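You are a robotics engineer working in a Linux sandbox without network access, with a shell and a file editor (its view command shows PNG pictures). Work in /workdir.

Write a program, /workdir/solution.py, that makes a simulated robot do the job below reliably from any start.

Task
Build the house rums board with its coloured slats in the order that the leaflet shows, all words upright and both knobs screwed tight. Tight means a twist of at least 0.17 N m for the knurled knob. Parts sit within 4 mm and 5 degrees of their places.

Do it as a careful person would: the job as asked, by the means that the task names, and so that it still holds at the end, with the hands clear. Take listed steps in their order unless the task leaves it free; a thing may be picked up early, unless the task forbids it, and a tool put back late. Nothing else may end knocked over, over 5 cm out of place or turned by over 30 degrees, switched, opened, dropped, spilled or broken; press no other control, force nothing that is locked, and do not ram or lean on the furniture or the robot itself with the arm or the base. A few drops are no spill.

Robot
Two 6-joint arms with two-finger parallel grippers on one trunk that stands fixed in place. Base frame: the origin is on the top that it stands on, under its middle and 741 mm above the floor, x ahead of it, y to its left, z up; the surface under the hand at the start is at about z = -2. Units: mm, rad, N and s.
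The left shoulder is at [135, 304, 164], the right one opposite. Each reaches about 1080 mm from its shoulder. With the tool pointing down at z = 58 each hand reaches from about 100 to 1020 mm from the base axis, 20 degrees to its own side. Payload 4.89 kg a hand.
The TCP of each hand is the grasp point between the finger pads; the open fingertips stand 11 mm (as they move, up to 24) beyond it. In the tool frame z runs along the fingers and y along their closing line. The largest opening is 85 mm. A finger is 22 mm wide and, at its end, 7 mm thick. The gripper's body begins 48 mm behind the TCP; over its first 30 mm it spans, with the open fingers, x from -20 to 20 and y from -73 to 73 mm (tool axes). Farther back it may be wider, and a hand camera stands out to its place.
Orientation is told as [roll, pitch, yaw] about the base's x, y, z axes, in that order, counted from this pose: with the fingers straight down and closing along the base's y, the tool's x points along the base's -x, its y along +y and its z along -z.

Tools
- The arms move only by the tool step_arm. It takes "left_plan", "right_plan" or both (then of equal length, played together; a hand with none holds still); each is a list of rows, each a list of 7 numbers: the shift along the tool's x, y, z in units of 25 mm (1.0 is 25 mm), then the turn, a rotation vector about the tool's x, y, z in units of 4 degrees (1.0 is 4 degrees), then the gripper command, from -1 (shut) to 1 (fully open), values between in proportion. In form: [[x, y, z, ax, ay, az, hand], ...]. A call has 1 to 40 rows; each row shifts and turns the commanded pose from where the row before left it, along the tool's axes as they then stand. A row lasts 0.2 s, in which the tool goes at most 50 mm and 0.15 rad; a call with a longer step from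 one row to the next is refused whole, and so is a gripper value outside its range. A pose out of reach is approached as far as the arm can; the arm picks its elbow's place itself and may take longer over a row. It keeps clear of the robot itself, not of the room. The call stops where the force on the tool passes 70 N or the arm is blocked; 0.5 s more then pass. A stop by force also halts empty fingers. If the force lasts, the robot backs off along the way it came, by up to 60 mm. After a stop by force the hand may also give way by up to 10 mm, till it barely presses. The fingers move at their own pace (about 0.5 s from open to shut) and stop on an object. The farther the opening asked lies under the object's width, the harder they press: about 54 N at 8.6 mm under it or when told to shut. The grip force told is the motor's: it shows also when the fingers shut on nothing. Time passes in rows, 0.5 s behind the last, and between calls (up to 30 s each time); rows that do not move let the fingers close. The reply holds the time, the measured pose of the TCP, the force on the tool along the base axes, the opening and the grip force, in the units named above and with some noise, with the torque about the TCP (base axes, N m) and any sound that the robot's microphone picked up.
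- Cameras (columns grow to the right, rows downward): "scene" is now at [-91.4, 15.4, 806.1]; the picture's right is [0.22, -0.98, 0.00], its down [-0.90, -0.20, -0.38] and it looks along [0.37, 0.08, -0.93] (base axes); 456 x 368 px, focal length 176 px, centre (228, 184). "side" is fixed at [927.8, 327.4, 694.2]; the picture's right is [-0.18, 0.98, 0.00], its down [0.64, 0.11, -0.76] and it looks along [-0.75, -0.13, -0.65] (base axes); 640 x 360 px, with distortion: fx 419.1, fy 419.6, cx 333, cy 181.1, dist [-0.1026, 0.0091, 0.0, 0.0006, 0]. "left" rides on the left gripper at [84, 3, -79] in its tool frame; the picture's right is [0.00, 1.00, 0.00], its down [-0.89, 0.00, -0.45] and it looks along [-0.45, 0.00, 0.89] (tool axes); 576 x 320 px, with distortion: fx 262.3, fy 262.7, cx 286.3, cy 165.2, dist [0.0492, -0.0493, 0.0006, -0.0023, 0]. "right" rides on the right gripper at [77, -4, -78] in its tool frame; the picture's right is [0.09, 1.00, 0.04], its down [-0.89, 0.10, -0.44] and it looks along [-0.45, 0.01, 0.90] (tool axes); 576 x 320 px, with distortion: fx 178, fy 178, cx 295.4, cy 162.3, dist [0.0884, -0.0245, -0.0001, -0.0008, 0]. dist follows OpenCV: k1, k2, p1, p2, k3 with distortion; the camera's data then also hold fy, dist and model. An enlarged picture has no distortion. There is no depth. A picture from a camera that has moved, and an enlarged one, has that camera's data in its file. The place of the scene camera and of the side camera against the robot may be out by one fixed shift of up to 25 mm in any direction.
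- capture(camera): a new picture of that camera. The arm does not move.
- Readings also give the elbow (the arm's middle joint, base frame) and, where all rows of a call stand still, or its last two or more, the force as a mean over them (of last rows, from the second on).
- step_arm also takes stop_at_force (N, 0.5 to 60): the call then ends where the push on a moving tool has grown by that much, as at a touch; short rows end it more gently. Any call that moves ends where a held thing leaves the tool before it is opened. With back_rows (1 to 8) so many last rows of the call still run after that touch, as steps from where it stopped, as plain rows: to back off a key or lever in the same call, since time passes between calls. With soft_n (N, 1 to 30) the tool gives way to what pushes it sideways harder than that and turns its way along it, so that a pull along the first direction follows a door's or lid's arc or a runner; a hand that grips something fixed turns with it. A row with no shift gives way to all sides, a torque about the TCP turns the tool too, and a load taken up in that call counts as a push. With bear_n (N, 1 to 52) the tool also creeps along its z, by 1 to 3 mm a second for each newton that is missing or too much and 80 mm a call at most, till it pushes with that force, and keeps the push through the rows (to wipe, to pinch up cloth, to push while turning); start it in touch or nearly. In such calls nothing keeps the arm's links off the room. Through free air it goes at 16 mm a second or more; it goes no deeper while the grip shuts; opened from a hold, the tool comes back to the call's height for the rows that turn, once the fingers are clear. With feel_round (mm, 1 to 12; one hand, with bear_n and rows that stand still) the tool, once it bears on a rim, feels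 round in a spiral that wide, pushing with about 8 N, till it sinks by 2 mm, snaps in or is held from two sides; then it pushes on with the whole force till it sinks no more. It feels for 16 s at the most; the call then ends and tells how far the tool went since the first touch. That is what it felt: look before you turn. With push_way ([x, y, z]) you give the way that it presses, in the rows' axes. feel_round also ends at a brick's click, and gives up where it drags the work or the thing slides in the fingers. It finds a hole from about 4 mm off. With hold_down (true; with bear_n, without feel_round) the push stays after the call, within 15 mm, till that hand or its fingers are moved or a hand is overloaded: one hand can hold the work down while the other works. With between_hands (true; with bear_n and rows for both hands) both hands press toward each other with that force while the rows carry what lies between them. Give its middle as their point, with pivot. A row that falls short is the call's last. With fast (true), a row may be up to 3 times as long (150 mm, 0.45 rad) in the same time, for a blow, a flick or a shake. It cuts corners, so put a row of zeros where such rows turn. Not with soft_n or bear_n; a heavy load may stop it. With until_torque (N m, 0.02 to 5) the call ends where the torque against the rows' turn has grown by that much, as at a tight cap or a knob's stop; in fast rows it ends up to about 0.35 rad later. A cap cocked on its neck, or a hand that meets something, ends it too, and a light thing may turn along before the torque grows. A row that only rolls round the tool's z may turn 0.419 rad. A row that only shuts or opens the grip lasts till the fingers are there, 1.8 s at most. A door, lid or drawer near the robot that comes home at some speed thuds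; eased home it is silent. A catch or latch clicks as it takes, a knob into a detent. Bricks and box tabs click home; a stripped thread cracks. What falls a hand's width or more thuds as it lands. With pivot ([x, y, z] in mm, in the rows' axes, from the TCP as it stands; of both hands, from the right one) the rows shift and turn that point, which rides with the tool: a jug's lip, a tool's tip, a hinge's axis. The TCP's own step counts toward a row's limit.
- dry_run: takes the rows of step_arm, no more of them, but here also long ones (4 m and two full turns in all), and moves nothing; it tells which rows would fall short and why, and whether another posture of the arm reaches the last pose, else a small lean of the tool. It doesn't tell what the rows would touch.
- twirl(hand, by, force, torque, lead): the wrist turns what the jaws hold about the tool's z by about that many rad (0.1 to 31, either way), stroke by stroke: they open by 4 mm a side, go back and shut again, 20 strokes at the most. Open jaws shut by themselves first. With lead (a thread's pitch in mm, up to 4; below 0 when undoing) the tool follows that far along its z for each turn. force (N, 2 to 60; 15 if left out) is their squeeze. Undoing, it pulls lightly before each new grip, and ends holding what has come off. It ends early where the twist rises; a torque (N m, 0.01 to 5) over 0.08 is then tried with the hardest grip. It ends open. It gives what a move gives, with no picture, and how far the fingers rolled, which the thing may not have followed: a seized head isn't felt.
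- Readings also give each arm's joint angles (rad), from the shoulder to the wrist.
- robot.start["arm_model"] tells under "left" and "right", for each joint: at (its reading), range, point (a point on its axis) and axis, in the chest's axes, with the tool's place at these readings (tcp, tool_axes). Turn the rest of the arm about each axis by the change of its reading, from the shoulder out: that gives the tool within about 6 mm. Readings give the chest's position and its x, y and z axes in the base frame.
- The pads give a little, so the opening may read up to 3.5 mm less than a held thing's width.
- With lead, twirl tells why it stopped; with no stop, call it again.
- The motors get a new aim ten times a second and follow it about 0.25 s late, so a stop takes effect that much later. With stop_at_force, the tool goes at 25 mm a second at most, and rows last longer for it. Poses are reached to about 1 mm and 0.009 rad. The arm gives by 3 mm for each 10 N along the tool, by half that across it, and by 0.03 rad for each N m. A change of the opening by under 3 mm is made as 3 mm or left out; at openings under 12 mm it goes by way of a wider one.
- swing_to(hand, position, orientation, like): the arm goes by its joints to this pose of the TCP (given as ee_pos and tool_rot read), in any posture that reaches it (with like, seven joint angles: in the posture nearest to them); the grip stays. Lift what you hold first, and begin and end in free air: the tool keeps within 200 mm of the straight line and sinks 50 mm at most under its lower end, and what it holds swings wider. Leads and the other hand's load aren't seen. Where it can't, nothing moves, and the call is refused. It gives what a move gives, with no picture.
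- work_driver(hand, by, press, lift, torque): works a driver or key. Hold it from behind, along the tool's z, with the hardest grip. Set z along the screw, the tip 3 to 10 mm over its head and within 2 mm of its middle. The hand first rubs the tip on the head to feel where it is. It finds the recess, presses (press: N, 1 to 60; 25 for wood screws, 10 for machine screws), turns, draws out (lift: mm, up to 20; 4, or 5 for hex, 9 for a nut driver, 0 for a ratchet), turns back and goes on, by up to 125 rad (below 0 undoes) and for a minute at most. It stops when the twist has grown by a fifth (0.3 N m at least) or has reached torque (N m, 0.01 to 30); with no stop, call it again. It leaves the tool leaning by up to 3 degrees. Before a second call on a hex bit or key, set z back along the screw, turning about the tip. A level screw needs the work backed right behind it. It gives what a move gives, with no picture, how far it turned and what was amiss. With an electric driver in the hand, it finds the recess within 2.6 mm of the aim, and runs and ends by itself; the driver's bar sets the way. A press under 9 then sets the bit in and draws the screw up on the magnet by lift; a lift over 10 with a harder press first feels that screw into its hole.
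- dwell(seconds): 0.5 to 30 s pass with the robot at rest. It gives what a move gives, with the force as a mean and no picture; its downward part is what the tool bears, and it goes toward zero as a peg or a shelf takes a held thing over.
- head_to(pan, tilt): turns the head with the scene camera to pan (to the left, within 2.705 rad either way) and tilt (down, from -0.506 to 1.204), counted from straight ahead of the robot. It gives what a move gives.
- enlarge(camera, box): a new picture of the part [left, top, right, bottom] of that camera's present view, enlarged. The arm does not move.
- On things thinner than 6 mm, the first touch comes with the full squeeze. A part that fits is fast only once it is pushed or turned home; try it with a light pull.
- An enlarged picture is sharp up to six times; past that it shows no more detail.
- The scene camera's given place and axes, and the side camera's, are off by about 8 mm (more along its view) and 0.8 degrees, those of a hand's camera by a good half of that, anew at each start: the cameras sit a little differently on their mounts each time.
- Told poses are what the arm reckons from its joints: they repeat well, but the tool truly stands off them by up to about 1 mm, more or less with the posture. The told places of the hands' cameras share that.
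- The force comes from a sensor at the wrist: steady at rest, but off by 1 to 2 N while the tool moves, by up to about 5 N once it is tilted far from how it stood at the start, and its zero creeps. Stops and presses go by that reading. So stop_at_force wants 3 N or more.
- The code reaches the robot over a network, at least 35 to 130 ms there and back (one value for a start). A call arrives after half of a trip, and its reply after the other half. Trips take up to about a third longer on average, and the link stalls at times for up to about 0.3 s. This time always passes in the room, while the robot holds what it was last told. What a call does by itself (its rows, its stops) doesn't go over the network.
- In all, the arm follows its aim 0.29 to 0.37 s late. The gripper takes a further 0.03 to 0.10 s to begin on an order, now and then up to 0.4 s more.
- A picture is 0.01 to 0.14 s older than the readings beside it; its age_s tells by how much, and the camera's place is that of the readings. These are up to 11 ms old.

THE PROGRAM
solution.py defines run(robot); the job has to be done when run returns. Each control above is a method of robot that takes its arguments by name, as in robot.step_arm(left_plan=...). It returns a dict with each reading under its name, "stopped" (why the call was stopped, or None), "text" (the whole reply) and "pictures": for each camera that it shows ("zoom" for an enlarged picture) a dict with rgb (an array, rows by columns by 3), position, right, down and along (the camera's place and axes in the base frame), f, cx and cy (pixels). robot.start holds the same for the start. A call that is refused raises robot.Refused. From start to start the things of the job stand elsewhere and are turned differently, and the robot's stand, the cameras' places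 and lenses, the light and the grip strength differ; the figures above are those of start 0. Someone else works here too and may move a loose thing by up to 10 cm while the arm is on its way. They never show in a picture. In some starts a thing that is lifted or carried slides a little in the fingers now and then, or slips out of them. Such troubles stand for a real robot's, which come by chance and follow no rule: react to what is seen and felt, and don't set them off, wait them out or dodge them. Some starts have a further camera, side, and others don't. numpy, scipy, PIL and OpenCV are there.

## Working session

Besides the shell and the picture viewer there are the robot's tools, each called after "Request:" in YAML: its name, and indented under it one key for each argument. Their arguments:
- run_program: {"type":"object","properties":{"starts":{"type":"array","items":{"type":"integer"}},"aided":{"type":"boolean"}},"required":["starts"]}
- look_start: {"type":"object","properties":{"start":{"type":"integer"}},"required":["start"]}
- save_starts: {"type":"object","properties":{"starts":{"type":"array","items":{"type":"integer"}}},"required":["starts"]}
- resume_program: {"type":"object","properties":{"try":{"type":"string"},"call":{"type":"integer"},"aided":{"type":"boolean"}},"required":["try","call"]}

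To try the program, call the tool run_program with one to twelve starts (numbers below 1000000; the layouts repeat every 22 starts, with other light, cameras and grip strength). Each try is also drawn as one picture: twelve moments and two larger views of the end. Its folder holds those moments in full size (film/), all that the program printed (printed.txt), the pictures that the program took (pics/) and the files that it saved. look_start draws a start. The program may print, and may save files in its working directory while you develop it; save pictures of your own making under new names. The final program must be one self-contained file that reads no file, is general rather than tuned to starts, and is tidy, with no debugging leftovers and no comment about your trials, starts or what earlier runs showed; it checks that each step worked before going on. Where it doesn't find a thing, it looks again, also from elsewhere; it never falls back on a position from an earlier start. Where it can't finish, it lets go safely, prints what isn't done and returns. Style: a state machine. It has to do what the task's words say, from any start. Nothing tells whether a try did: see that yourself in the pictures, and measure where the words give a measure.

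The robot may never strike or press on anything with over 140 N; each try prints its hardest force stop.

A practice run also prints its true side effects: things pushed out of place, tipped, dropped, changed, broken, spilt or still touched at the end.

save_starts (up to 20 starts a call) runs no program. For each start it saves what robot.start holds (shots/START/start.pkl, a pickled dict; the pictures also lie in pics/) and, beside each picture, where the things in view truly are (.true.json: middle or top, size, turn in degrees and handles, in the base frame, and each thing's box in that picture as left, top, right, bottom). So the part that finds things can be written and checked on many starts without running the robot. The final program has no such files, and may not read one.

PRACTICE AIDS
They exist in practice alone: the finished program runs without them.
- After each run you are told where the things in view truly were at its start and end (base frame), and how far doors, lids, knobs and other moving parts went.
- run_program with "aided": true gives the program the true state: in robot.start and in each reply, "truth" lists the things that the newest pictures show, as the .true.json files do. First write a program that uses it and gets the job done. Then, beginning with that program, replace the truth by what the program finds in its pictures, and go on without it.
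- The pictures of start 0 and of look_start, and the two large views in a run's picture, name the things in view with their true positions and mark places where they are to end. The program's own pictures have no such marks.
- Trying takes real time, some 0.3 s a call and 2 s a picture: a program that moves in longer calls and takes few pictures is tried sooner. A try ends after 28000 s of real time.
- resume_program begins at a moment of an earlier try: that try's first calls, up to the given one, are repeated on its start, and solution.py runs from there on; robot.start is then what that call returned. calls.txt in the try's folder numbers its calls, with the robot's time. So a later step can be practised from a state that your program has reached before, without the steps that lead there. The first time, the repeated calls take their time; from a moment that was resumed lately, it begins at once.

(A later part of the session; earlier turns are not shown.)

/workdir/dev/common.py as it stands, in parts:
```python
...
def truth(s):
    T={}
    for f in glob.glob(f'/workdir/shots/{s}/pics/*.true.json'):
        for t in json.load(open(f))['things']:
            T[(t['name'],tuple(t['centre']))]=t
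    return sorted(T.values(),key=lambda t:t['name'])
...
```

```bash
cd /workdir && cat dev/src/80_job.py
```

```text
# ------------------------------------------------------------------------------------- the job

HOVER = 75.0            # from this far over its grip a part is looked at
TIGHT = 0.27            # N m; well over the 0.17 that is asked, since the reading is noisy
PATIENCE = 8            # setbacks in a row
IN_HAND = (1.5, 0.3, 2.0, 0.005, 0.02, 0.004)       # how a held part may be off, in the tool's axes
HEAD_DRIFT = (3, 3, 3, 0.002, 0.002, 0)
NUDGES = [(0, 0), (0, 0), (1, 0), (-1, 0), (0, 1), (0, -1), (1, 1), (-1, -1), (1, -1), (-1, 1), (2, 0), (-2, 0)]
WORK_AREA = np.array([(-60, -330, 0), (-60, 330, 0), (150, 600, 0), (150, -500, 0), (650, 600, 0), (550, -400, 230.0)])
LOOKOUTS = np.array([(130, 0, 0), (-40, 180, 0), (-40, -180, 0), (330, 0, 0), (530, 0, 0),
                     (330, 350, 0), (330, -350, 0), (550, 350, 0), (550, -350, 0.0)])


class Job:
    """The state machine. Each state is a method that returns the next one, or raises a Setback."""

    def __init__(self, robot):
        self.robot = robot
        self.arms = [Arm(robot, "right"), Arm(robot, "left")]
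        self.head = Camera(robot, "scene")
        self.bench = Bench()
        self.calibrated = []        # cameras
        self.steps = []
        self.wanted = []            # the slats' shades in the leaflet, from the lowest up
        self.plan = None
        self.tries = 0              # at putting in the part that is held
        self.gauged = False         # whether a touch has told how deep that part hangs
        self.setbacks = 0

    def run(self):
        state = self.find_foot
        while state:
            try:
                state = state()
            except (Setback, self.robot.Refused) as setback:
                print(f"Setback: {setback}")
                self.setbacks += 1
                state = self.recover if self.setbacks <= PATIENCE else self.finish

    @property
    def step(self):
        return next((step for step in self.steps if not step.done), None)

    def miss(self, part):
        self.bench.lose(part)
        raise Setback(f"the {part.name} is not where it should be")

    # Judging poses and ways.

    def strain(self, arm, pose, opening=FULL_OPENING, but=(), load=()):
        """How awkward a pose is for the arm; infinite where it can't be taken."""
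        if not (arm.spans(pose) and arm.spans(pose.shifted(HOVER * Z))):
            return np.inf
        centres, radii = arm.balls(pose, opening, load)
        gaps = self.bench.gaps(centres, radii, but)
        if gaps.min() < 1 or (centres[:, 2] - radii)[radii > 1].min() < self.bench.table + 1:
            return np.inf
        _, radius, _, _, _, twist = arm.polar(pose)
        return (np.maximum(1 - gaps / 25, 0) ** 2).sum() + ((radius - 480) / 300) ** 2 + (twist / 3) ** 4

    def reaches(self, arm, goal, but=(), load=(), start=None):
        """Whether the way from the start, or from where the arm is, to the goal is open."""
        way = arm.route(start or arm.aim, goal, load, stride=1.5)
        if min(self.bench.gaps(*arm.balls(pose, 0, load), but).min() for pose in way[:-1]) < 0:
            return False
        for other in self.arms:
            if other is not arm:
                other.park()
        return arm.can_follow(arm.route(arm.aim, goal, load, stride=3))

    def look_at(self, target, distance, yaws, lean=0.0):
        """Brings a hand's camera to where it sees the target past the fingers. Returns the camera."""
        offset = Pose((0.29 * distance - 80, 0, 79 - 0.96 * distance))
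        poses = [fingers_down(target, yaw, lean) @ offset for yaw in yaws]
        options = [(self.strain(arm, pose) + 2 * arm.parked, arm, pose) for arm in self.arms for pose in poses]
        for cost, arm, pose in sorted(options, key=first):
            if np.isfinite(cost) and not arm.load and self.reaches(arm, pose):
                arm.opening = FULL_OPENING
                arm.travel(pose)
                return arm.camera
        return None

    def head_view(self, parts):
        view = self.head.close_up(np.vstack([part.corners for part in parts]))
        view.covers = [solid for arm in self.arms if not arm.parked for solid in arm.solids()]
        return view

    # States: calibrating the cameras on the foot.

    def find_foot(self):
        bench = self.bench
        for arm in self.arms:
            arm.park()
        self.robot.head_to(pan=0.0, tilt=1.15)
        view = self.head.mosaic(WORK_AREA)
        bench.forget()
        bench.find_leaflet(self.head)
        bench.find_size(view)
        if not bench.find(bench.foot, view):
            raise Setback("the foot is not to be seen")
        bench.find(bench.post_block, view)
        return self.calibrate_hand

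    def calibrate_hand(self):
        """Views of the foot from all sides tell the camera's place but for its height; the fingers tell that."""
        bench, foot = self.bench, self.bench.foot
        arm = self.arms[len(self.calibrated)]
        arm.camera.error[:] = 0
        arm.opening = FULL_OPENING
        middle = level(foot.pose.p) + bench.table * Z
        azimuth = arm.polar(fingers_down(middle))[0]
        sweep = [fingers_down(middle + 160 * Z, azimuth + twist) for twist in np.linspace(-2.4, 2.4, 17)]
        low = 170 if all(np.isfinite(self.strain(arm, pose)) for pose in sweep) else 230
        views, places, fingers = [], [], []
        for twist, height in ((-2.36, 300), (-2.36, low), (-0.79, low), (0.79, low), (2.36, low), (2.36, low + 130)):
            arm.travel(fingers_down(middle + height * Z, azimuth + twist), 0 if views else SKYLINE)
            view = arm.camera.close_up(foot.corners, 25 if views else 50)
            bench.search(foot, view, foot.pose.p, NEARBY)
            if bench.refine(foot, [view], (6, 6, 15, 0, 0, 0.03), (10, 6, 3)) < 0.6:
                raise Setback("the foot is not where it was")
            lift = (bench.table - foot.pose.p[2]) * Z
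            view.shift(lift)
            foot.pose = foot.pose.shifted(lift)
            views.append(view)
            places.append(foot.pose.p)
            if height == low:
                fingers.append(arm.camera.finger_view())
        foot.pose = Pose(np.mean(places[1:5], 0), foot.pose.R)
        for view, place in zip(views[1:5], places[1:5]):
            view.shift((foot.pose.p - place) / 4)
        bench.refine(foot, views, reaches=(12, 8, 4, 2, 1.5), also=[
            numbers_freedom(bench.size, [0.04]), numbers_freedom(arm.camera.error, (6, 6, 6, 0.01, 0.01, 0.01))])
        if min(bench.support([foot], view) for view in views) < 0.6:
            raise Setback("the views of the foot don't agree")
        lift = finger_depth(fingers) / (len(self.calibrated) + 1)
        self.calibrated.append(arm.camera)
        for camera in self.calibrated:
            camera.error[:3] -= camera.mount.R.T @ (lift * Z)
        bench.table += lift
        foot.pose = foot.pose.shifted(lift * Z)
        arm.park()
        return self.calibrate_hand if len(self.calibrated) < 2 else self.calibrate_head

    def calibrate_head(self):
        bench, foot = self.bench, self.bench.foot
        view, true = self.head.close_up(foot.corners, 60), foot.pose
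        bench.forget()
        bench.search(foot, view, true.p, NEARBY)
        shift, foot.pose = true.p - foot.pose.p, true
        if length(shift) > 70:
            self.calibrated.pop()
            raise Setback("head and hand see the foot in different places")
        view.shift(shift)
        fit([foot], [view], [numbers_freedom(self.head.error, (10, 10, 20, 0.008, 0.008, 0.01))], reaches=(10, 6, 3))
        bench.track(foot, view)
        self.calibrated.append(self.head)
        return self.survey

    # States: finding out how things stand.

    def survey(self):
        bench = self.bench
        for arm in self.arms:
            arm.park()
        view = self.head.mosaic(WORK_AREA)
        if bench.leaflet in bench.missing or bench.support([bench.leaflet], view) < LEAST_SUPPORT:
            bench.find_leaflet(self.head)
        for part in bench.known([bench.leaflet]):
            if not part.holder and bench.refine(part, [view]) < 0.65:
                bench.lose(part)
        for part in bench.parts[1:]:
            if part in bench.missing:
                bench.find(part, view, guesses=self.guesses(part))
        return self.choose if self.steps else self.read

    def guesses(self, part):
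        """Where a part that is missing may well be."""
        step = self.step
        own = [step.home, *(step.frame @ seat for seat in step.seats[:1])] if step and step.part is part else []
        return [part.pose] if part.pose.p[2] < 5 and not own else own

    def look_around(self):
        """Looks with the hands' cameras for what the head doesn't see."""
        bench = self.bench
        for spot in LOOKOUTS:
            camera = self.look_at(spot, 420, np.radians(range(0, 360, 45)))
            if camera:
                view = camera.capture()
                for part in bench.parts[1:]:
                    if part in bench.missing:
                        bench.find(part, view, spot, NEARBY, guesses=self.guesses(part))
            if not set(bench.missing) - {bench.leaflet}:
                return self.choose if self.steps else self.read
        raise Setback(f"not to be found: {', '.join(part.name for part in bench.missing)}")

    def read(self):
        """Takes the slats' order from the leaflet and lists the steps."""
        bench = self.bench
        if {bench.slat_block, bench.post_block} & set(bench.missing):
            return self.look_around
        page = bench.find_leaflet(self.head)
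        view = self.head.close_up(bench.slat_block.corners, 25)
        if not page or bench.refine(bench.slat_block, [view]) < LEAST_SUPPORT:
            raise Setback("the leaflet or the slats are not to be seen")
        offered = bench.slat_shades(view)
        self.wanted = bench.drawn_shades(page, SLATS_IN_STEPS)
        order = pair_colours(self.wanted, offered)
        if order != pair_colours(bench.drawn_shades(page, SLATS_IN_RESULT), offered):
            raise Setback("the leaflet's pictures don't agree")
        self.steps = [PostStep(bench, post, f"post {index + 1}", 2 * index - 1) for index, post in enumerate(bench.posts)]
        self.steps += [SlatStep(bench, bench.slats[index], f"slat {row + 1}", row) for row, index in enumerate(order)]
        self.steps += [RailStep(bench, bench.rail, "rail")]
        self.steps += [KnobStep(bench, knob, f"knob {index + 1}", bench.posts[index]) for index, knob in enumerate(bench.knobs)]
        self.setbacks = 0
        return self.choose

    # States: fetching a part.

    def choose(self):
        """Picks arm, grip and seat. A part that no arm can put in from where it is goes to a free place first."""
        step, part = self.step, self.step.part
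        if {part, part.holder, self.bench.foot} & set(self.bench.missing):
            return self.look_around
        if part.holder not in self.arms and step.seated() and part.shape is not KNOB:
            return self.check
        self.plan = self.best_plan(True) or self.best_plan(False)
        if not self.plan:
            raise Setback(f"no arm reaches the {part.name}")
        return self.carry if self.plan.arm.load else self.approach

    def best_plan(self, final):
        bench, step, part = self.bench, self.step, self.step.part
        held = part.holder in self.arms
        grips = [self.plan.grip._replace(tool=part.local.inverse())] if held else step.grips()
        seats = step.seats if final else [step.frame.inverse() @ place for place in bench.free_places(part)]
        aside = [part, *bench.with_riders(bench.foot)] if final else [part]
        options = []
        for arm, grip in itertools.product([part.holder] if held else self.arms, grips):
            pick, load, opening = part.pose @ grip.tool, grip.tool.inverse()(part.skin), grip.width + FINGER_ROOM
            if final and not grip.direct:
                continue
            cost = 0 if held else grip.cost + self.strain(arm, pick, opening, [part])
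            for seat in seats if np.isfinite(cost) else ():
                place = step.frame @ seat.shifted(final * step.release * Z) @ grip.tool
                options.append((cost + self.strain(arm, place, opening, aside, load), Plan(arm, grip, seat, final), pick, place, load))
        beyond = []     # picks that have proved to be out of reach
        for cost, plan, pick, place, load in sorted(options, key=first):
            if np.isinf(cost) or pick in beyond:
                continue
            if not (held or self.reaches(plan.arm, pick, [part])):
                beyond.append(pick)
            elif self.reaches(plan.arm, place, aside, load, pick):
                return plan
        return None

    def sight(self, arm, part):
        """Fits a part that waits to be taken to pictures from the hand. Returns how far its grip has moved."""
        bench = self.bench
        before = part.pose @ self.plan.grip.tool
        if not bench.track(part.holder or part, arm.camera.capture()):
            raise Setback(f"the {(part.holder or part).name} is not where it was")
        view, start, tries = arm.camera.close_up(part.corners, 15), part.pose, []
        for spin in HALF_TURNS if part.shape is POST else (0,):
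            part.pose = start @ upright(0 * Z, spin)
            tries.append((bench.refine(part, [view], (2, 2, 0, 0, 0, 0.02), (3, 2, 1)), part.pose))
        support, part.pose = max(tries, key=first)
        after = part.pose @ self.plan.grip.tool
        moved = length(after.p - before.p) + (part.shape is not KNOB) * 50 * after.angle_to(before)
        if support < 0.45 and moved < 15:
            self.miss(part)
        return moved

    def approach(self):
        arm, grip, part = self.plan.arm, self.plan.grip, self.step.part
        arm.opening = grip.width + FINGER_ROOM
        arm.travel((part.pose @ grip.tool).shifted(HOVER * Z))
        return self.grasp if self.sight(arm, part) < 15 else self.choose

    def grasp(self):
        arm, grip, step, part = self.plan.arm, self.plan.grip, self.step, self.step.part
        if arm.feel(part.pose @ grip.tool):
            raise Setback(f"the fingers met something on the way to the {part.name}")
        if self.sight(arm, part) > 6:
            raise Setback(f"the {part.name} has moved")
        if part.shape is KNOB and step.seated(step.entry):
            self.tries = 0
            return self.screw
        if abs(arm.grip(0) - grip.width) > 3.5:
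            raise Setback(f"the fingers missed the {part.name}")
        # The pads centre and square the part between them; along them it stays as it stood.
        miss = arm.pose.inverse() @ part.pose @ grip.tool
        step.home, arm.load, part.holder = part.pose, part, arm
        part.local = Pose(miss.p * (1, 0, 1), turn(turn_vector(miss.R) * Y)) @ grip.tool.inverse()
        arm.rise(36)
        return self.carry

    # States: putting it in.

    @property
    def seat(self):
        return self.step.frame @ self.plan.seat

    @property
    def height(self):
        """Of the part over its seat."""
        return self.step.part.pose.p[2] - self.seat.p[2]

    def tool_for(self, height):
        """The tool's pose that holds the part at a height over its seat."""
        return self.seat.shifted(height * Z) @ self.step.part.local.inverse()

    def shift_to(self, height):
        """The same by a mere shift, which the arm makes more exactly."""
        return self.plan.arm.aim.shifted(self.seat.p + height * Z - self.step.part.pose.p)

    def fit_in_hand(self, views):
        """Finds how the part sits in the fingers, in which it may have slid."""
        arm, part = self.plan.arm, self.step.part
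        large = part.shape is not KNOB      # a small part's distance from the camera doesn't show
        spread = np.multiply(IN_HAND, (large or self.gauged, 1, not self.gauged, large, large, large))
        start, tries = part.pose, []
        for slide in (0,) if self.gauged else (0, 5, 10, 15):
            part.pose = start.shifted(-slide * Z)
            self.bench.refine(part, views, spread, (3, 2, 1), arm.pose)
            support = np.mean([self.bench.support([part], view) for view in views])
            tries.append((support - 0.003 * length(part.pose.p - start.p), part.pose))
        part.pose = max(tries, key=first)[1]

    def carry(self):
        """Takes the part to beside the board, and looks at both from there."""
        bench, arm, step = self.bench, self.plan.arm, self.step
        self.tries, self.gauged = 0, False
        if not self.plan.final:
            return self.set_down
        clear = bench.table + step.size * (SOCKET_FLOOR + STUD_TOP) + 30 - self.seat.p[2]
        sides = [self.tool_for(clear) @ Pose(side * 55 * Y) for side in (-1, 1)]
        sides.sort(key=lambda pose: length(level(pose.p) - WORK_MIDDLE))
        arm.travel(next((pose for pose in sides if self.reaches(arm, pose, [step.part], arm.load_points)), self.tool_for(clear)))
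        before, view = self.seat, arm.camera.capture()
        if not bench.track(bench.foot, view):
            raise Setback("the foot is not where it was")
        if length(self.seat.p - before.p) > 15:
            return self.choose
        views = [view, self.head_view([step.part, *bench.with_riders(bench.foot)])]
        bench.refine(bench.foot, views, also=[numbers_freedom(self.head.error, HEAD_DRIFT)])
        self.fit_in_hand(views)
        arm.move(self.tool_for(clear))
        return self.gauge if step.part.shape is KNOB else self.align

    def gauge(self):
        """A knob sinks only a little onto its stud. A touch on the rail gives the height to compare that with."""
        arm, knob = self.plan.arm, self.step.part
        inward = 0.45 * level(self.bench.foot.pose.p - self.seat.p)
        arm.move(self.shift_to(self.height).shifted(inward))
        if not (arm.feel(self.shift_to(4).shifted(inward)) or arm.feel(self.shift_to(-12).shifted(inward), force=4, step=3)):
            raise Setback("the knob does not touch the rail")
        knob.pose, self.gauged = knob.pose.shifted(-self.height * Z), True
        arm.rise(self.step.entry + self.step.look_height, step=15)
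        return self.align

    def align(self):
        bench, arm, step = self.bench, self.plan.arm, self.step
        if arm.feel(self.shift_to(step.entry + step.look_height)):
            arm.rise(step.look_height)
        views = [arm.camera.close_up(step.joint()), arm.camera.capture(),
                 self.head_view([step.part, *bench.with_riders(bench.foot)])]
        step.fit_joint(views, [numbers_freedom(self.head.error, HEAD_DRIFT)])
        if max(bench.support(bench.landmarks(bench.foot), view) for view in views[1:]) < LEAST_SUPPORT:
            raise Setback("the foot is not where it was")
        self.fit_in_hand(views)
        if self.tool_for(0).angle_to(arm.pose) > 0.015:
            arm.feel(self.tool_for(step.entry + step.look_height))
        return self.insert

    def insert(self):
        """One try. Where the part lands on the rim, the next try looks again and aims a little aside."""
        arm, step = self.plan.arm, self.step
        nudge = step.play * turn(arm.aim.yaw * Z) @ (*NUDGES[self.tries], 0)
        if not arm.feel(self.shift_to(step.entry + 3).shifted(nudge)):
            arm.feel(self.shift_to(step.entry - 8).shifted(nudge), force=4, step=3)
        if self.height < step.entry - 1.8:
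            if step.part.shape is KNOB:
                self.tries = 0
                return self.screw
            arm.feel(arm.aim.shifted(((step.release or -5) - self.height) * Z), force=8)
            if self.height < step.release + 8:
                return self.release
        step.part.pose, self.gauged = step.part.pose.shifted(min(0, step.entry - self.height) * Z), True
        arm.rise(step.entry + 4 - self.height)
        self.tries += 1
        if self.tries == len(NUDGES):
            raise Setback(f"the {step.part.name} does not go in")
        return self.align

    def screw(self):
        """Runs the knob down its thread."""
        arm, knob = self.plan.arm, self.step.part
        arm.load = None
        knob.give_to(self.bench.foot)
        self.tries += 1
        if self.tries > 7:
            raise Setback("the knob does not get tight")
        stopped = arm.twirl(by=20, lead=1.0, torque=0.15)
        if arm.width < self.plan.grip.width - 5:
            self.miss(knob)
        return self.tighten if stopped else self.screw

    def tighten(self):
        """Turns on bit by bit till the twist is there, leaning on the board so that it doesn't turn along."""
        arm = self.plan.arm
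        arm.travel(fingers_down(arm.aim.p, arm.polar(arm.aim)[0] + 1.8), 0)
        if abs(arm.grip(0) - self.plan.grip.width) > 3.5:
            self.miss(self.step.part)
        twists = [0, arm.bear(7)]
        while np.mean(twists[-2:]) < TIGHT and len(twists) < 30:
            twists.append(arm.bear(0, 0.04 if twists[-1] > TIGHT else 0.12))
        arm.bear(-7)
        self.step.tight = np.mean(twists[-2:]) >= TIGHT
        return self.release if self.step.tight else self.screw

    def release(self):
        arm, step = self.plan.arm, self.step
        arm.grip(self.plan.grip.width + FINGER_ROOM)
        arm.load = None
        step.part.give_to(self.bench.foot if self.plan.final else None)
        step.part.pose = self.seat
        arm.rise(max(40, step.entry + 10) if self.plan.final else 40, step=15)
        return self.check if self.plan.final else self.choose

    def set_down(self):
        arm = self.plan.arm
        arm.travel(self.tool_for(45))
        self.fit_in_hand([arm.camera.capture(), self.head_view([arm.load])])
        if not arm.feel(self.tool_for(30), self.tool_for(-5), force=4, step=3) or self.height > 6:
            raise Setback(f"the {arm.load.name} does not stand on the table")
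        return self.release

    # States: checking, and ending.

    def board_views(self):
        """The board aslant from the front or the back, and from the head."""
        bench, foot = self.bench, self.bench.foot
        board = [*bench.with_riders(foot), *([self.step.part] if self.step else [])]
        yaws = foot.pose.yaw + np.radians((90, -90))
        camera = self.look_at(foot.at(110 * Z), 340, yaws, -0.45) or self.look_at(foot.at(110 * Z), 340, yaws)
        views = [camera.close_up(np.vstack([part.corners for part in board]))] if camera else []
        views.append(self.head_view(board))
        if not bench.track(foot, views[0]):
            raise Setback("the foot is not where it was")
        bench.refine(foot, views, also=[numbers_freedom(self.head.error, HEAD_DRIFT)])
        return views

    def sits_well(self, step, views):
        part, board = step.part, Pose(step.part.middle, self.bench.foot.pose.R)
        self.bench.refine(part, views, (step.play, 0.6 * step.play, 3, 0.004, 0.01, 0.01), (5, 3, 2), board)
        return step.seated() and max(self.bench.support([part], view) for view in views) > LEAST_SUPPORT

    def check(self):
        step = self.step
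        step.part.give_to(self.bench.foot)
        if not self.sits_well(step, self.board_views()):
            self.miss(step.part)
        step.done, self.setbacks = True, 0
        return self.choose if self.step else self.inspect

    def inspect(self):
        views = self.board_views()
        for step in self.steps:
            step.done = self.sits_well(step, views)
        return self.finish

    def recover(self):
        """Frees the hands, and starts again with a look at how things stand now."""
        for arm in self.arms:
            if arm.load and abs(arm.grip(0) - self.plan.grip.width) > 5:
                self.bench.lose(arm.load)
                arm.load = None
            if not arm.parked:
                if not arm.load and arm.opening == 0:
                    arm.grip(min(arm.width + FINGER_ROOM, FULL_OPENING))
                arm.follow([arm.aim.shifted(40 * Z)], step=6)
        return self.survey if self.head in self.calibrated else self.find_foot

    def finish(self):
        """Puts down what is still held, clears the hands away, and tells what isn't done."""
        for arm in self.arms:
            with suppress(Setback, self.robot.Refused):
                if arm.load:
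                    self.plan = self.best_plan(False)
                    if self.plan:
                        arm.travel(self.tool_for(45))
                    arm.feel(arm.aim.shifted((self.bench.table - 5 - arm.load.corners[:, 2].min()) * Z))
                if arm.opening == 0:
                    arm.grip(min(arm.width + FINGER_ROOM, FULL_OPENING))
                arm.load = None
                arm.park()
        undone = [step.name for step in self.steps if not step.done] if self.steps else ["all of the board"]
        print(f"Not done: {', '.join(undone)}." if undone else "The board is built.")


def run(robot):
    Job(robot).run()
```

```bash
cd /workdir && cat dev/h_debug.py dev/h_drop.py dev/lib.py dev/lg.sh dev/sh.py dev/endstate.py dev/t_fall.py dev/fallen.py dev/t_plan.py
```

```text
# ===== debug harness =====
import pickle, time, traceback
np.set_printoptions(precision=1, suppress=True, linewidth=220)
class Spy:
    def __init__(s, r): s.r = r; s.start = r.start; s.Refused = r.Refused; s.T = []; s.n = 0; s.t = 0; s.log = open('log.txt', 'w')
    def __getattr__(s, name):
        f = getattr(s.r, name)
        def call(**k):
            s.n += 1; r = f(**k); s.t = r.get('time', s.t)
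            if name in ('capture', 'enlarge'): s.T = r.get('truth') or []
            side = k.get('hand') or ('left' if 'left_plan' in k else 'right')
            if name in ('step_arm', 'twirl', 'dwell', 'swing_to') or name == 'dry_run' and 'short' in r['text']:
                extra = [l[:170] for l in r['text'].split('\n') if not l.startswith(('left_', 'right_', 'time', 'chest', 'head', 'left joints', 'right joints'))][:3]
                L('   #%d %s %s' % (s.n, name, side[0]), {a: b for a, b in k.items() if 'plan' not in a and a != 'hand'} or '', *([r[side + '_' + x] for x in ('ee_pos', 'tool_rot', 'force', 'moment', 'width')] if side + '_width' in r else []), *extra)
            return r
        return call
def L(*a): print(*a, file=SPY.log, flush=True)
NAMES = dict(post='grooved', slat=' slat', knob='knob', rail='rail', foot='foot')
def miss(part):
    ts = [t for t in SPY.T if NAMES.get(part.name, part.name) in t['name']]
    if not ts: return ''
    t = min(ts, key=lambda t: length(part.middle - t['centre']))
    return 'ERR %s yaw %.1f tilt est %.1f true %s %s' % (part.pose.R.T @ (part.middle - t['centre']), np.degrees(wrap(2 * (part.pose.yaw - np.radians(t['yaw']))) / 2), np.degrees(np.arccos(np.clip(part.pose.R[2, 2], -1, 1))), t['tilt'], t['name'][:4])
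SHOTS = []
def shot(self, data, _f=Camera._picture):
    p = _f(self, data)
    if JOB.__dict__.get('bench'):
        B = JOB.bench
        SHOTS.append(dict(n=SPY.n, cam=self.name, state=STATE[0], png=cv2.imencode('.png', p.rgb)[1], position=p.told.p, right=p.told.R[:, 0], down=p.told.R[:, 1], along=p.told.R[:, 2], f=p.focal[0], fy=p.focal[1], cx=p.centre[0], cy=p.centre[1], dist=p.distortion,
            covers=[(b.inward.p, b.inward.R, b.half) for b in p.covers], error=self.error.copy(), truth=SPY.T, size=B.size[0], table=B.table, tools=[(a.pose.p, a.pose.R, a.width) for a in JOB.arms],
            parts=[(q.pose.p, q.pose.R, q.size[0], q in B.missing, getattr(q.holder, 'name', None) or getattr(q.holder, 'side', None)) for q in B.parts]))
    return p
Camera._picture = shot
DEPTH = [0]
def wrap_fit(name):
    f = getattr(Bench, name)
    def g(self, part, *a, **k):
        before = part.pose; DEPTH[0] += 1
        try: r = f(self, part, *a, **k)
        finally: DEPTH[0] -= 1
        if not DEPTH[0]:
            d = before.inverse() @ part.pose
            L('  ', name, part.name, '%.2f' % r, 'moved', d.p, np.degrees(turn_vector(d.R)), miss(part))
        return r
    setattr(Bench, name, g)
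for _n in ('refine', 'search'): wrap_fit(_n)
def lose(self, part, _f=Bench.lose):
    if isinstance(part.holder, Arm):
        SPY.capture(camera='scene'); ts = [t for t in SPY.T if NAMES.get(part.name, part.name) in t['name']]
        msg = 'DROP', part.name, 'from', part.middle.round(), [(t['centre'], t['yaw'], t['tilt']) for t in ts if t['tilt'] > 3 or len(ts) < 3]; L(*msg); print(*msg)
    _f(self, part)
Bench.lose = lose
STATE = ['']
def wrap_state(name):
    f = getattr(Job, name)
    def g(self):
        STATE[0] = name + (' ' + self.step.name if self.step else ''); L('==', STATE[0], 'call', SPY.n, 't %.0f' % SPY.t)
        try: return f(self)
        except Exception as e:
            L('!!', repr(e)); print(SPY.n, STATE[0], end=' '); raise
    setattr(Job, name, g)
for _n in STATES if 'STATES' in dir() else 'find_foot calibrate_hand calibrate_head set_down survey read choose locate look_around approach grasp carry gauge align insert screw tighten release check inspect finish recover give_up hand_over'.split():
    if hasattr(Job, _n): wrap_state(_n)
def run(robot):
    global SPY, JOB
    SPY = Spy(robot); t0 = time.time(); JOB = Job.__new__(Job)
    try:
        JOB.__init__(SPY); JOB.run()
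    except Setback: pass
    except Exception: print(traceback.format_exc()[-900:]); L(traceback.format_exc())
    finally:
        print('calls', SPY.n, 't %.0f real %.0f cpu %.0f' % (SPY.t, time.time() - t0, time.process_time()))
        pickle.dump(SHOTS, open('shots.pkl', 'wb'))

import random
def run(robot):
    global SPY, JOB
    SPY = Spy(robot); J = JOB = Job.__new__(Job); J.__init__(SPY); B = J.bench
    rnd = random.Random(int(robot.start['left_ee_pos'][0] * 10 + robot.start['pictures']['scene']['f'] * 100))
    posts = rnd.random() < 0.5
    try:
        state = J.find_foot
        while state != J.choose:
            try: state = state()
            except Setback: state = J.recover
        for step in J.steps:
            part = step.part; keep = part.shape is POST and not posts
            if posts and step.name in ('slat 3', 'slat 4', 'slat 5'): step.done = True; continue
            try:
                state = J.choose
                while state != J.carry: state = state()
                if keep:
                    while not step.done: state = state()
                    continue
                arm = J.plan.arm
                SPY.capture(camera='scene'); before = [t['centre'] for t in SPY.T]
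                goal = fingers_down(B.foot.at(np.array([0, 0, 260.])), arm.aim.yaw + np.pi + rnd.uniform(-.7, .7)); goal.p[2] += -(arm.load.corners[:, 2].min() - arm.aim.p[2])
                way = arm.route(arm.aim, goal, arm.load_points)
                poses = [arm.aim.toward(way[0], s / 6) for s in range(1, 7)] + way[1:-1]
                rows = arm._rows(poses)[:40]; i = rnd.randrange(len(rows))
                for r in rows[i:]: r[6] = 2 * max(13, arm.width + 4) / 85 - 1
                arm.reply = SPY.step_arm(**{arm.side + '_plan': rows}); arm.aim = arm.pose; arm.opening = 40; arm.load = None
                part.give_to(None); B.missing.append(part); arm.park()
                STATE[0] = 'fallen ' + step.name
                J.head.mosaic(WORK_AREA); SPY.capture(camera='scene')
                ts = [t for t in SPY.T if NAMES[part.name] in t['name']]
                t = max(ts, key=lambda t: min(length(np.subtract(t['centre'], b)) for b in before))
                print(step.name, '%d/%d' % (i, len(rows)), t['name'][:4], [int(x) for x in t['centre']], t['tilt'], end='; ')
                c = np.array(t['centre']); STATE[0] += ' ' + t['name'][:4]
                J.head.close_up(c + rectangle(260, 260, 0))
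                for y in (90, -90):
                    cam = J.look_at(c, 300, np.radians(t['yaw'] + y + np.array([0, 30, -30])))
                    if cam: cam.close_up(c + rectangle(150, 150, 0) if part.shape is not KNOB else c + rectangle(50, 50, 0))
            except (Setback, robot.Refused, ValueError) as e:
                print(step.name, str(e)[:30], end='; ')
                for a in J.arms:
                    if not a.parked: a.load = None; a.grip(40); a.follow([a.aim.shifted(40 * Z)])
            step.done = True
    except Exception: print(traceback.format_exc()[-900:])
    finally: pickle.dump(SHOTS, open('shots.pkl', 'wb'))
import glob,pickle,sys,time
sys.path.insert(0,'/workdir/dev')
for _f in sorted(glob.glob('/workdir/dev/src/*.py')): exec(compile(open(_f).read(),_f,'exec'))
from mont import mont
np.set_printoptions(precision=2,suppress=True,linewidth=200)
def data(s): return pickle.load(open(f'/workdir/dev/data/{s}.pkl','rb'))
def pic(d,err):
    cov=[]
    for p,R,h in d.get('covers',[]):
        b=Box(Pose(),-h,h); b.inward=Pose(p,R); cov.append(b)
    return Picture(d,err,cov)
def things(D,n): return [t for t in D['truth'] if n in t['name']]
def tpose(t): return upright([*t['centre'][:2],t['foot_top_z'][0]],np.radians(t['yaw']))
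def overlay(p,parts,k=1,others=(),text=''):
    im=cv2.resize(p.rgb[:,:,::-1],None,fx=k,fy=k,interpolation=cv2.INTER_CUBIC)
    sol=[s for q in [*parts,*others] for s in q.solids]
    for q in parts:
        m=Match(q,p,sol,1); g=(m.merits*np.exp(-(m.offsets/1.6)**2/2)).max(1)
        for u,v in zip(m.pixels,g): cv2.circle(im,tuple(int(round((x*k-.5)*8)) for x in u),7,(0,255,0) if v>.4 else (255,0,255),-1,cv2.LINE_AA,3)
    cv2.putText(im,text,(3,12),0,.45,(0,255,255)); return im
Picture.colours=lambda self,points:sample(self.rgb.astype(np.float32), self.project(points))
Match.support=property(lambda m:m.hits/max(1,len(m.points)))
def shots(run): return pickle.load(open(f'/workdir/runs/{run}/shots.pkl','rb'))
def scene(d):
    P=pic(dict(d,rgb=cv2.imdecode(d['png'],1)),d['error'].copy()); B=Bench(); B.size[:]=d['size']; B.table=d['table']
    for q,(p,R,sz,mis,h) in zip(B.parts,d['parts']):
        q.holder=None; q.pose=Pose(p,R); q.size[:]=sz
        if mis: B.missing.add(q)
    for q,(p,R,sz,mis,h) in zip(B.parts,d['parts']):
        q.give_to(next((o for o in B.parts if o.name==h),None)); q.held=h if h in('left','right') else None
    return P,B
class FakeRobot:
    Refused=KeyError
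    def __init__(s,st): s.start=pickle.load(open(f'/workdir/shots/{st%22}/start.pkl','rb'))
    def capture(s,camera): return s.start
    def dry_run(s,**k): return {'text':''}
def fake_job(run,state):
    d=[d for d in shots(run) if d['state']==state][-1]; P,B=scene(d); J=Job(FakeRobot(int(run.split('start')[1]))); J.bench=B
    for a in J.arms: a.aim=a.from_polar([1.9*a.sign,190,738,0,0,0]); a.parked=True
    return J,B,P
#!/bin/bash
# lg.sh run from to
sed -n "/$2/,/${3:-NEVER}/p" /workdir/runs/$1/log.txt | sed "s/step_arm //; s/{'stop_at_force': \([0-9.]*\)}/F\1/; s/stopped in row \([0-9]*\) .*force on the tool changed.*/TOUCH/; s/tilt est 0.0 true 0//; s/, /,/g; s/  */ /g; s/\[ /[/g; s/ \]/]/g" | cut -c1-${W:-190}
from lib import *
# sh.py cols scale run:n[,n..][r]   (r = raw)
ims=[]
for a in sys.argv[3:]:
    run,ns=a.split(':'); S=shots(run)
    for n in ns.split(','):
        raw=n.endswith('r'); d=[d for d in S if d['n']<=int(n.rstrip('r'))][-1]; P,B=scene(d)
        ims.append(overlay(P,[] if raw else B.known(),float(sys.argv[2]),text=f"{run} #{d['n']} {d['state']}"))
mont(ims,'/workdir/dev/m.png',int(sys.argv[1]),1)
from lib import *
import os
for r in sys.argv[1:]:
  for f in sorted(glob.glob(f'/workdir/runs/{r}*/shots.pkl')):
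    S=pickle.load(open(f,'rb')); T=None
    for d in S[::-1]:
        if sum('knob' in t['name'] for t in d['truth'])==2 and any('foot' in t['name'] for t in d['truth']): T=d['truth']; break
    if not T: continue
    F=[t for t in T if 'foot' in t['name']][0]; P=[t for t in T if 'grooved' in t['name']]
    if len(P)<2: continue
    v=np.subtract(P[1]['centre'],P[0]['centre']); k=F['size'][0]/244.8
    fr=upright([*F['centre'][:2],F['foot_top_z'][0]],np.arctan2(v[1],v[0])).inverse()
    print(f.split('/')[-2],'k %.3f'%k,*['%s%s'%(t['name'][:2],(fr(t['centre'])/k).round(1)) for t in T if any(n in t['name'] for n in('groov','rail','knob'))])
from lib import *
from multiprocessing import Pool
cv2.setNumThreads(1)
C=pickle.load(open('fallen.pkl','rb'))
def setup(c):
    S=shots(c['run']); P0,B0=scene([d for d in S if d['state']=='read'][-1]); M0=scene([d for d in S if d['state']=='survey' and len(d['png'])>300000][0])[0]
    P,B=scene(c['mosaic']); key=c['state'].split()[-1]
    last=[d for d in S if d['n']<c['mosaic']['n'] and d['state'].startswith('grasp')][-1]
    i=[k for k,(a,b) in enumerate(zip(last['parts'],c['mosaic']['parts'])) if b[3] and not a[3]][0]
    part=B.parts[i]; q=B0.parts[i]; pts=q.flesh[M0.shows(q.flesh,B0.solids([q]))]; part.shade=M0.shade_of(pts); B.fallen.add(part)
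    z=scene(c['views'][0])[0]; ts=[t for t in c['mosaic']['truth']+c['views'][0]['truth'] if t['name'][:4]==key]
    t=min(ts,key=lambda t:length(z.project(np.array(t['centre']))-z.size/2))
    return P,B,part,t,ts
def centre(p): return p.at((p.shape.low+p.shape.high)/2)
def one(k):
    c=C[k]; P,B,part,t,ts=setup(c); t0=time.process_time(); was=part.middle
    f=B.find(part,P); e=min((centre(part)-u['centre'] for u in ts),key=length)
    return k,f,part.pose.p,part.pose.R,'%d %s %s tilt %d found %d merit %.2f hue %.2f err %s up %s t %.0f'%(k,c['run'][4:],c['state'][7:],t['tilt'],f,B.merit(part,P),B.hue_gap(part,P,part.shade),e.round(),part.up,time.process_time()-t0),length(e[:2])
if __name__=='__main__':
    R=Pool(12).map(one,range(len(C)),1); pickle.dump(R,open('fall1.pkl','wb'))
    for r in R:
        if not r[1] or r[5]>15: print(r[4])
    print(sum(r[1] and r[5]<=15 for r in R),len(R))
from lib import *
def cases():
    out=[]
    for f in sorted(glob.glob('/workdir/runs/024_*')):
        r=f.split('/')[-1]; S=shots(r); cur=None
        for i,d in enumerate(S):
            w=d['state'].split()
            if w and w[0]=='fallen' and w[-1] in('mint','hibi','coff','coco','bana','titl','knur','groo'):
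                if not cur or cur['state']!=d['state']:
                    j=i-1
                    cur=dict(run=r,state=d['state'],mosaic=S[j],views=[]); out.append(cur)
                cur['views'].append(d)
    return out
if __name__=='__main__':
    C=cases(); pickle.dump(C,open('fallen.pkl','wb')); print(len(C))
    ims=[]
    for c in C:
        if 'slat' in c['state'] and len(c['views'])>1:
            im=cv2.imdecode(c['views'][1]['png'],1)[:,88:488,::-1].copy(); cv2.putText(im,c['run'][4:]+c['state'][6:],(3,12),0,.45,(0,255,255)); ims.append(cv2.resize(im,None,fx=.7,fy=.7,interpolation=cv2.INTER_AREA))
    mont(ims[:24],'m.png',6,1)
from lib import *
for run,state,tgt in(('022_start13','check post 2',(224,416)),('022_start13','check post 2',(182,430)),('022_start1','check slat 3',(179,406)),('022_start8','check slat 2',(272,454))):
    J,B,P=fake_job(run,state); part=min(B.slats,key=lambda s:length(s.pose.p[:2]-tgt)); st=SlatStep(B,part,'s',0); J.steps=[st]; arm=J.arms[0]; print(run,tgt)
    for g in st.grips():
        p=part.pose@g.tool; c,r=arm.balls(p,26); gp=B.gaps(c,r,[part]); pol=arm.polar(p)
        if g.direct or g.cost>2 and abs(g.tool.p[0])>60: print(' ',g.direct,p.p.round(),p.R[:,2].round(1),'span',arm.spans(p),arm.spans(p.shifted(75*Z)),pol,'gap %.0f'%gp.min(),gp.argmin(),len(gp),J.reaches(arm,p,[part]))
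```

Request:
look_start:
  start: 13

```text
time: 0.0
left_ee_pos: [173.8, 781.1, 314.3]
left_tool_rot: [0.002, -0.001, 0.0]
left_force: [0.0, 0.0, 0.0]
left_moment: [0.0, 0.0, 0.0]
left_width: 85.1
left_gripper_force: 0.1
left_joint angles: [-1.628, -0.332, 0.0, 1.927, 1.597, 1.569, -1.63]
left_elbow: [74.9, 282.1, 566.1]
right_ee_pos: [387.4, 27.8, 340.4]
right_tool_rot: [0.0, 0.0, 0.0]
right_force: [0.0, 0.0, 0.0]
right_moment: [0.0, 0.0, 0.0]
right_width: 85.1
right_gripper_force: 0.1
right_joint angles: [0.696, 0.11, 0.0, 1.471, 1.581, 1.571, 0.696]
right_elbow: [91.0, -385.1, 585.9]
chest position: [0.1, 0.2, 164.1]
chest axes: [[1.0, -0.0002, 0.0], [0.0002, 1.0, 0.0], [0.0, 0.0, 1.0]]
head pan, tilt: [0.33, 1.169]
pictures: runs/026_start13/pics/000_scene.png, runs/026_start13/pics/000_right.png, runs/026_start13/pics/000_left.png, runs/026_start13/pics/000_side.png
```

```bash
cd /workdir && cat dev/common.py dev/ed.py dev/build.sh && cd dev && python -c "
from common import *
import numpy as np
for s in range(22):
    T=truth(s)
    T=T if isinstance(T,list) else list(T.values())
    out=[]
    for t in T:
        n=t['name']; c=np.array(t['centre'])
        dl=np.hypot(c[0]-60,c[1]-420); dr=np.hypot(c[0]-60,c[1]+420)
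        if any(k in n for k in ('foot','rail','knob','block')): out.append('%s(%d,%d,%d)%s'%(n[:5],c[0],c[1],t['yaw'],'!%d'%min(dl,dr) if min(dl,dr)<260 else ''))
    print(s,*out)
"
```

```text
import json,pickle,glob,numpy as np
def truth(s):
    T={}
    for f in glob.glob(f'/workdir/shots/{s}/pics/*.true.json'):
        for t in json.load(open(f))['things']:
            T[(t['name'],tuple(t['centre']))]=t
    return sorted(T.values(),key=lambda t:t['name'])
def start(s): return pickle.load(open(f'/workdir/shots/{s}/start.pkl','rb'))
import cv2
def load(f):
    p=json.load(open(f[:-4]+'.json')); p={k:(np.array(v) if isinstance(v,list) else v) for k,v in p.items()}
    p['rgb']=cv2.imread(f)[:,:,::-1].copy(); return p
def proj(p,X):
    d=np.asarray(X,float)-p['position']; z=d@p['along']; x=d@p['right']/z; y=d@p['down']/z
    if 'dist' in p:
        k1,k2,p1,p2,k3=p['dist']; r=x*x+y*y; g=1+k1*r+k2*r*r+k3*r**3
        x,y=x*g+2*p1*x*y+p2*(r+2*x*x),y*g+p1*(r+2*y*y)+2*p2*x*y
    return np.stack([p['cx']+p['f']*x,p['cy']+p.get('fy',p['f'])*y],-1)
def plane(p,o,u,v,ur,vr,k=4,grid=10,gamma=1):
    a,b=np.meshgrid(np.arange(ur[0],ur[1],1/k),np.arange(vr[0],vr[1],1/k))
    X=np.array(o)+a[...,None]*np.array(u)+b[...,None]*np.array(v)
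    m=proj(p,X).astype(np.float32)-.5
    im=cv2.remap(p['rgb'][:,:,::-1].copy(),m[...,0],m[...,1],cv2.INTER_CUBIC)
    im=(255*(im/255)**gamma).astype(np.uint8)
    if grid:
        ov=im.copy()
        for x in range(int(np.ceil(ur[0]/grid))*grid,ur[1],grid):
            c=int((x-ur[0])*k); cv2.line(ov,(c,0),(c,9999),(255,255,0)); cv2.putText(ov,str(x),(c+1,10),0,.35,(0,255,0)); cv2.putText(im,str(x),(c+1,10),0,.35,(0,255,0))
        for x in range(int(np.ceil(vr[0]/grid))*grid,vr[1],grid):
            c=int((x-vr[0])*k); cv2.line(ov,(0,c),(9999,c),(255,255,0)); cv2.putText(ov,str(x),(1,c-1),0,.35,(0,255,0)); cv2.putText(im,str(x),(1,c-1),0,.35,(0,255,0))
        im=cv2.addWeighted(im,.75,ov,.25,0)
    return im
def sub(f,a,b):
    f='/workdir/dev/src/'+f+'.py' if '/' not in f else f
    s=open(f).read(); assert s.count(a)==1,(f,s.count(a),a); open(f,'w').write(s.replace(a,b))
def between(f,a,b,new):
    f='/workdir/dev/src/'+f+'.py' if '/' not in f else f
    s=open(f).read(); i=s.index(a); j=s.index(b,i) if b else len(s); open(f,'w').write(s[:i]+new+s[j:])
#!/bin/bash
cd /workdir; cat dev/src/*.py "$@" > solution.py; python3 -m pyflakes solution.py 2>/dev/null; python3 -m py_compile solution.py
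0 board(329,148,171) knurl(462,-12,-138) knurl(215,26,-76) post (338,-148,-101) slat (405,408,-82) title(33,135,149)
1 board(309,111,75) knurl(81,-204,-178)!217 knurl(285,-273,55) post (278,-105,-108) title(110,65,81)
2 board(364,14,-79) knurl(529,48,-67) knurl(539,-55,23) post (433,-285,-76) slat (289,257,-96) title(170,-246,-89)!205
3 board(396,71,41) knurl(215,-58,-175) knurl(287,-61,-150) post (340,-195,-64) slat (382,378,-102) title(123,186,93)!242
4 board(330,96,-68) knurl(184,-153,-152) knurl(507,129,-177) post (386,-156,-82) slat (378,414,-80) title(127,82,62)
5 board(170,25,-93) knurl(213,-367,69)!161 knurl(347,-299,84) post (373,-143,-131) slat (289,303,-83)!257 title(402,44,-101)
6 board(358,99,-87) knurl(353,-183,-82) knurl(416,-56,-71) post (159,-181,-106)!258 slat (307,379,-85)!250 title(83,138,146)
7 board(380,-54,-117) knurl(341,-294,48) knurl(145,-124,-99) slat (342,226,-126) title(211,-87,-87)
8 board(421,142,-120) knurl(369,-37,1) knurl(382,-215,58) post (247,-103,-105) slat (348,413,-118) title(200,134,-77)
9 board(358,0,77) knurl(121,-243,-10)!187 knurl(356,-160,-149) post (364,-258,-48) title(167,7,-46)
10 board(387,-94,-137) knurl(234,-94,168) knurl(341,-255,13) post (445,-398,-60) slat (299,196,-97) title(92,-159,-124)
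11 board(286,76,-177) knurl(231,-152,-103) knurl(106,-206,148)!218 title(159,-83,161)
12 board(288,-2,88) knurl(463,46,-67) knurl(357,-244,-140) post (418,-134,-89) slat (267,242,-95) title(139,30,80)
13 board(250,52,-88) knurl(125,-194,-138)!235 knurl(156,56,99) post (364,-164,-124) title(393,69,61)
14 board(365,153,-139) knurl(504,-88,-116) knurl(457,-27,40) post (273,-155,-116) slat (400,437,-115) title(100,205,-112)!218
15 board(376,24,-98) knurl(440,-60,-173) knurl(376,-152,-162) post (395,-247,-82) slat (417,287,-84) title(201,-72,78)
16 board(379,-124,-101) knurl(197,-60,48) knurl(114,-241,-31)!186 post (454,-365,-118) title(253,-278,95)!239
17 board(337,99,-158) knurl(400,-92,-59) knurl(135,-86,-61) post (297,-119,-91) slat (329,349,-100) title(92,108,-83)
18 board(382,-14,78) knurl(470,-106,28) knurl(72,-221,-80)!199 post (467,-242,-98) slat (280,242,-87) title(300,-229,97)
19 board(350,-138,121) knurl(117,-238,21)!190 knurl(199,-417,-12)!139 post (349,-359,-70) slat (235,149,-87) title(185,-141,-84)
20 board(212,-18,-90) knurl(367,-242,-124) knurl(91,9,127) title(4,173,71)!253
21 board(288,62,81) knurl(152,19,-96) knurl(386,-28,46) post (284,-144,-70) slat (450,358,-94) title(464,118,-82)
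```

View /workdir/runs/026_start13/pics/000_scene.png

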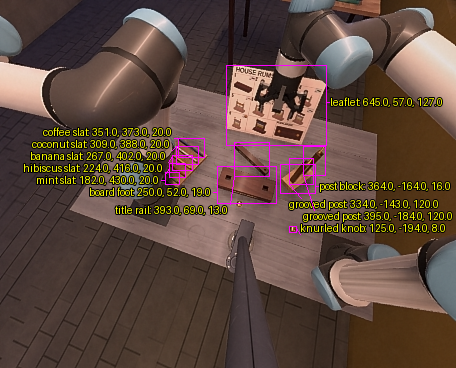

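```bash
cd /workdir && cat dev/h_dry.py && ls runs | tail -30 && df -h /workdir | tail -1
```

```text
def run(robot):
    np.set_printoptions(precision=2, suppress=True, linewidth=220)
    J = Job(robot)
    for a in J.arms: a.park()
    taker, giver = J.arms
    giver.opening = 29; taker.opening = 26; taker.grip(26)
    slat = upright((480, -60, 420), np.radians(45))
    for sign in (1, -1):
        R = np.column_stack([np.cross(sign * Z, -Y), sign * Z, -Y])
        pose = slat @ Pose((0, 23, 14.6), R)
        giver.travel(pose)
        print('giver camera toward x', R[0, 0], giver.polar(pose), giver.reading('joint angles'))
        for spin in HALF_TURNS:
            line = []
            for x in (-120, -100, -85, -75, -60, -45, -30, 30, 45, 60, 75, 85, 100, 120):
                goal = slat @ fingers_down((x, 0, 35.5), spin)
                t = robot.dry_run(right_plan=taker._rows(taker.route(taker.aim, goal, floor=510, stride=2)))['text']
                line.append('%d:%s' % (x, 'OK' if 'short' not in t else '-' if 'other arm' in t else '?'))
            print('  taker camera toward x', round(fingers_down(X, spin).R[0, 0]), *line, taker.polar(goal))
        giver.park()
021_start0
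021_start6
021_start9
022_start0
022_start1
022_start10
022_start12
022_start13
022_start15
022_start19
022_start20
022_start21
022_start7
022_start8
022_start9
023_start1
024_start0
024_start11
024_start14
024_start16
024_start17
024_start18
024_start2
024_start21
024_start3
024_start4
024_start5
024_start6
025_start1
026_start13
/dev/vda        252G  5.3G   76G   7% /
```

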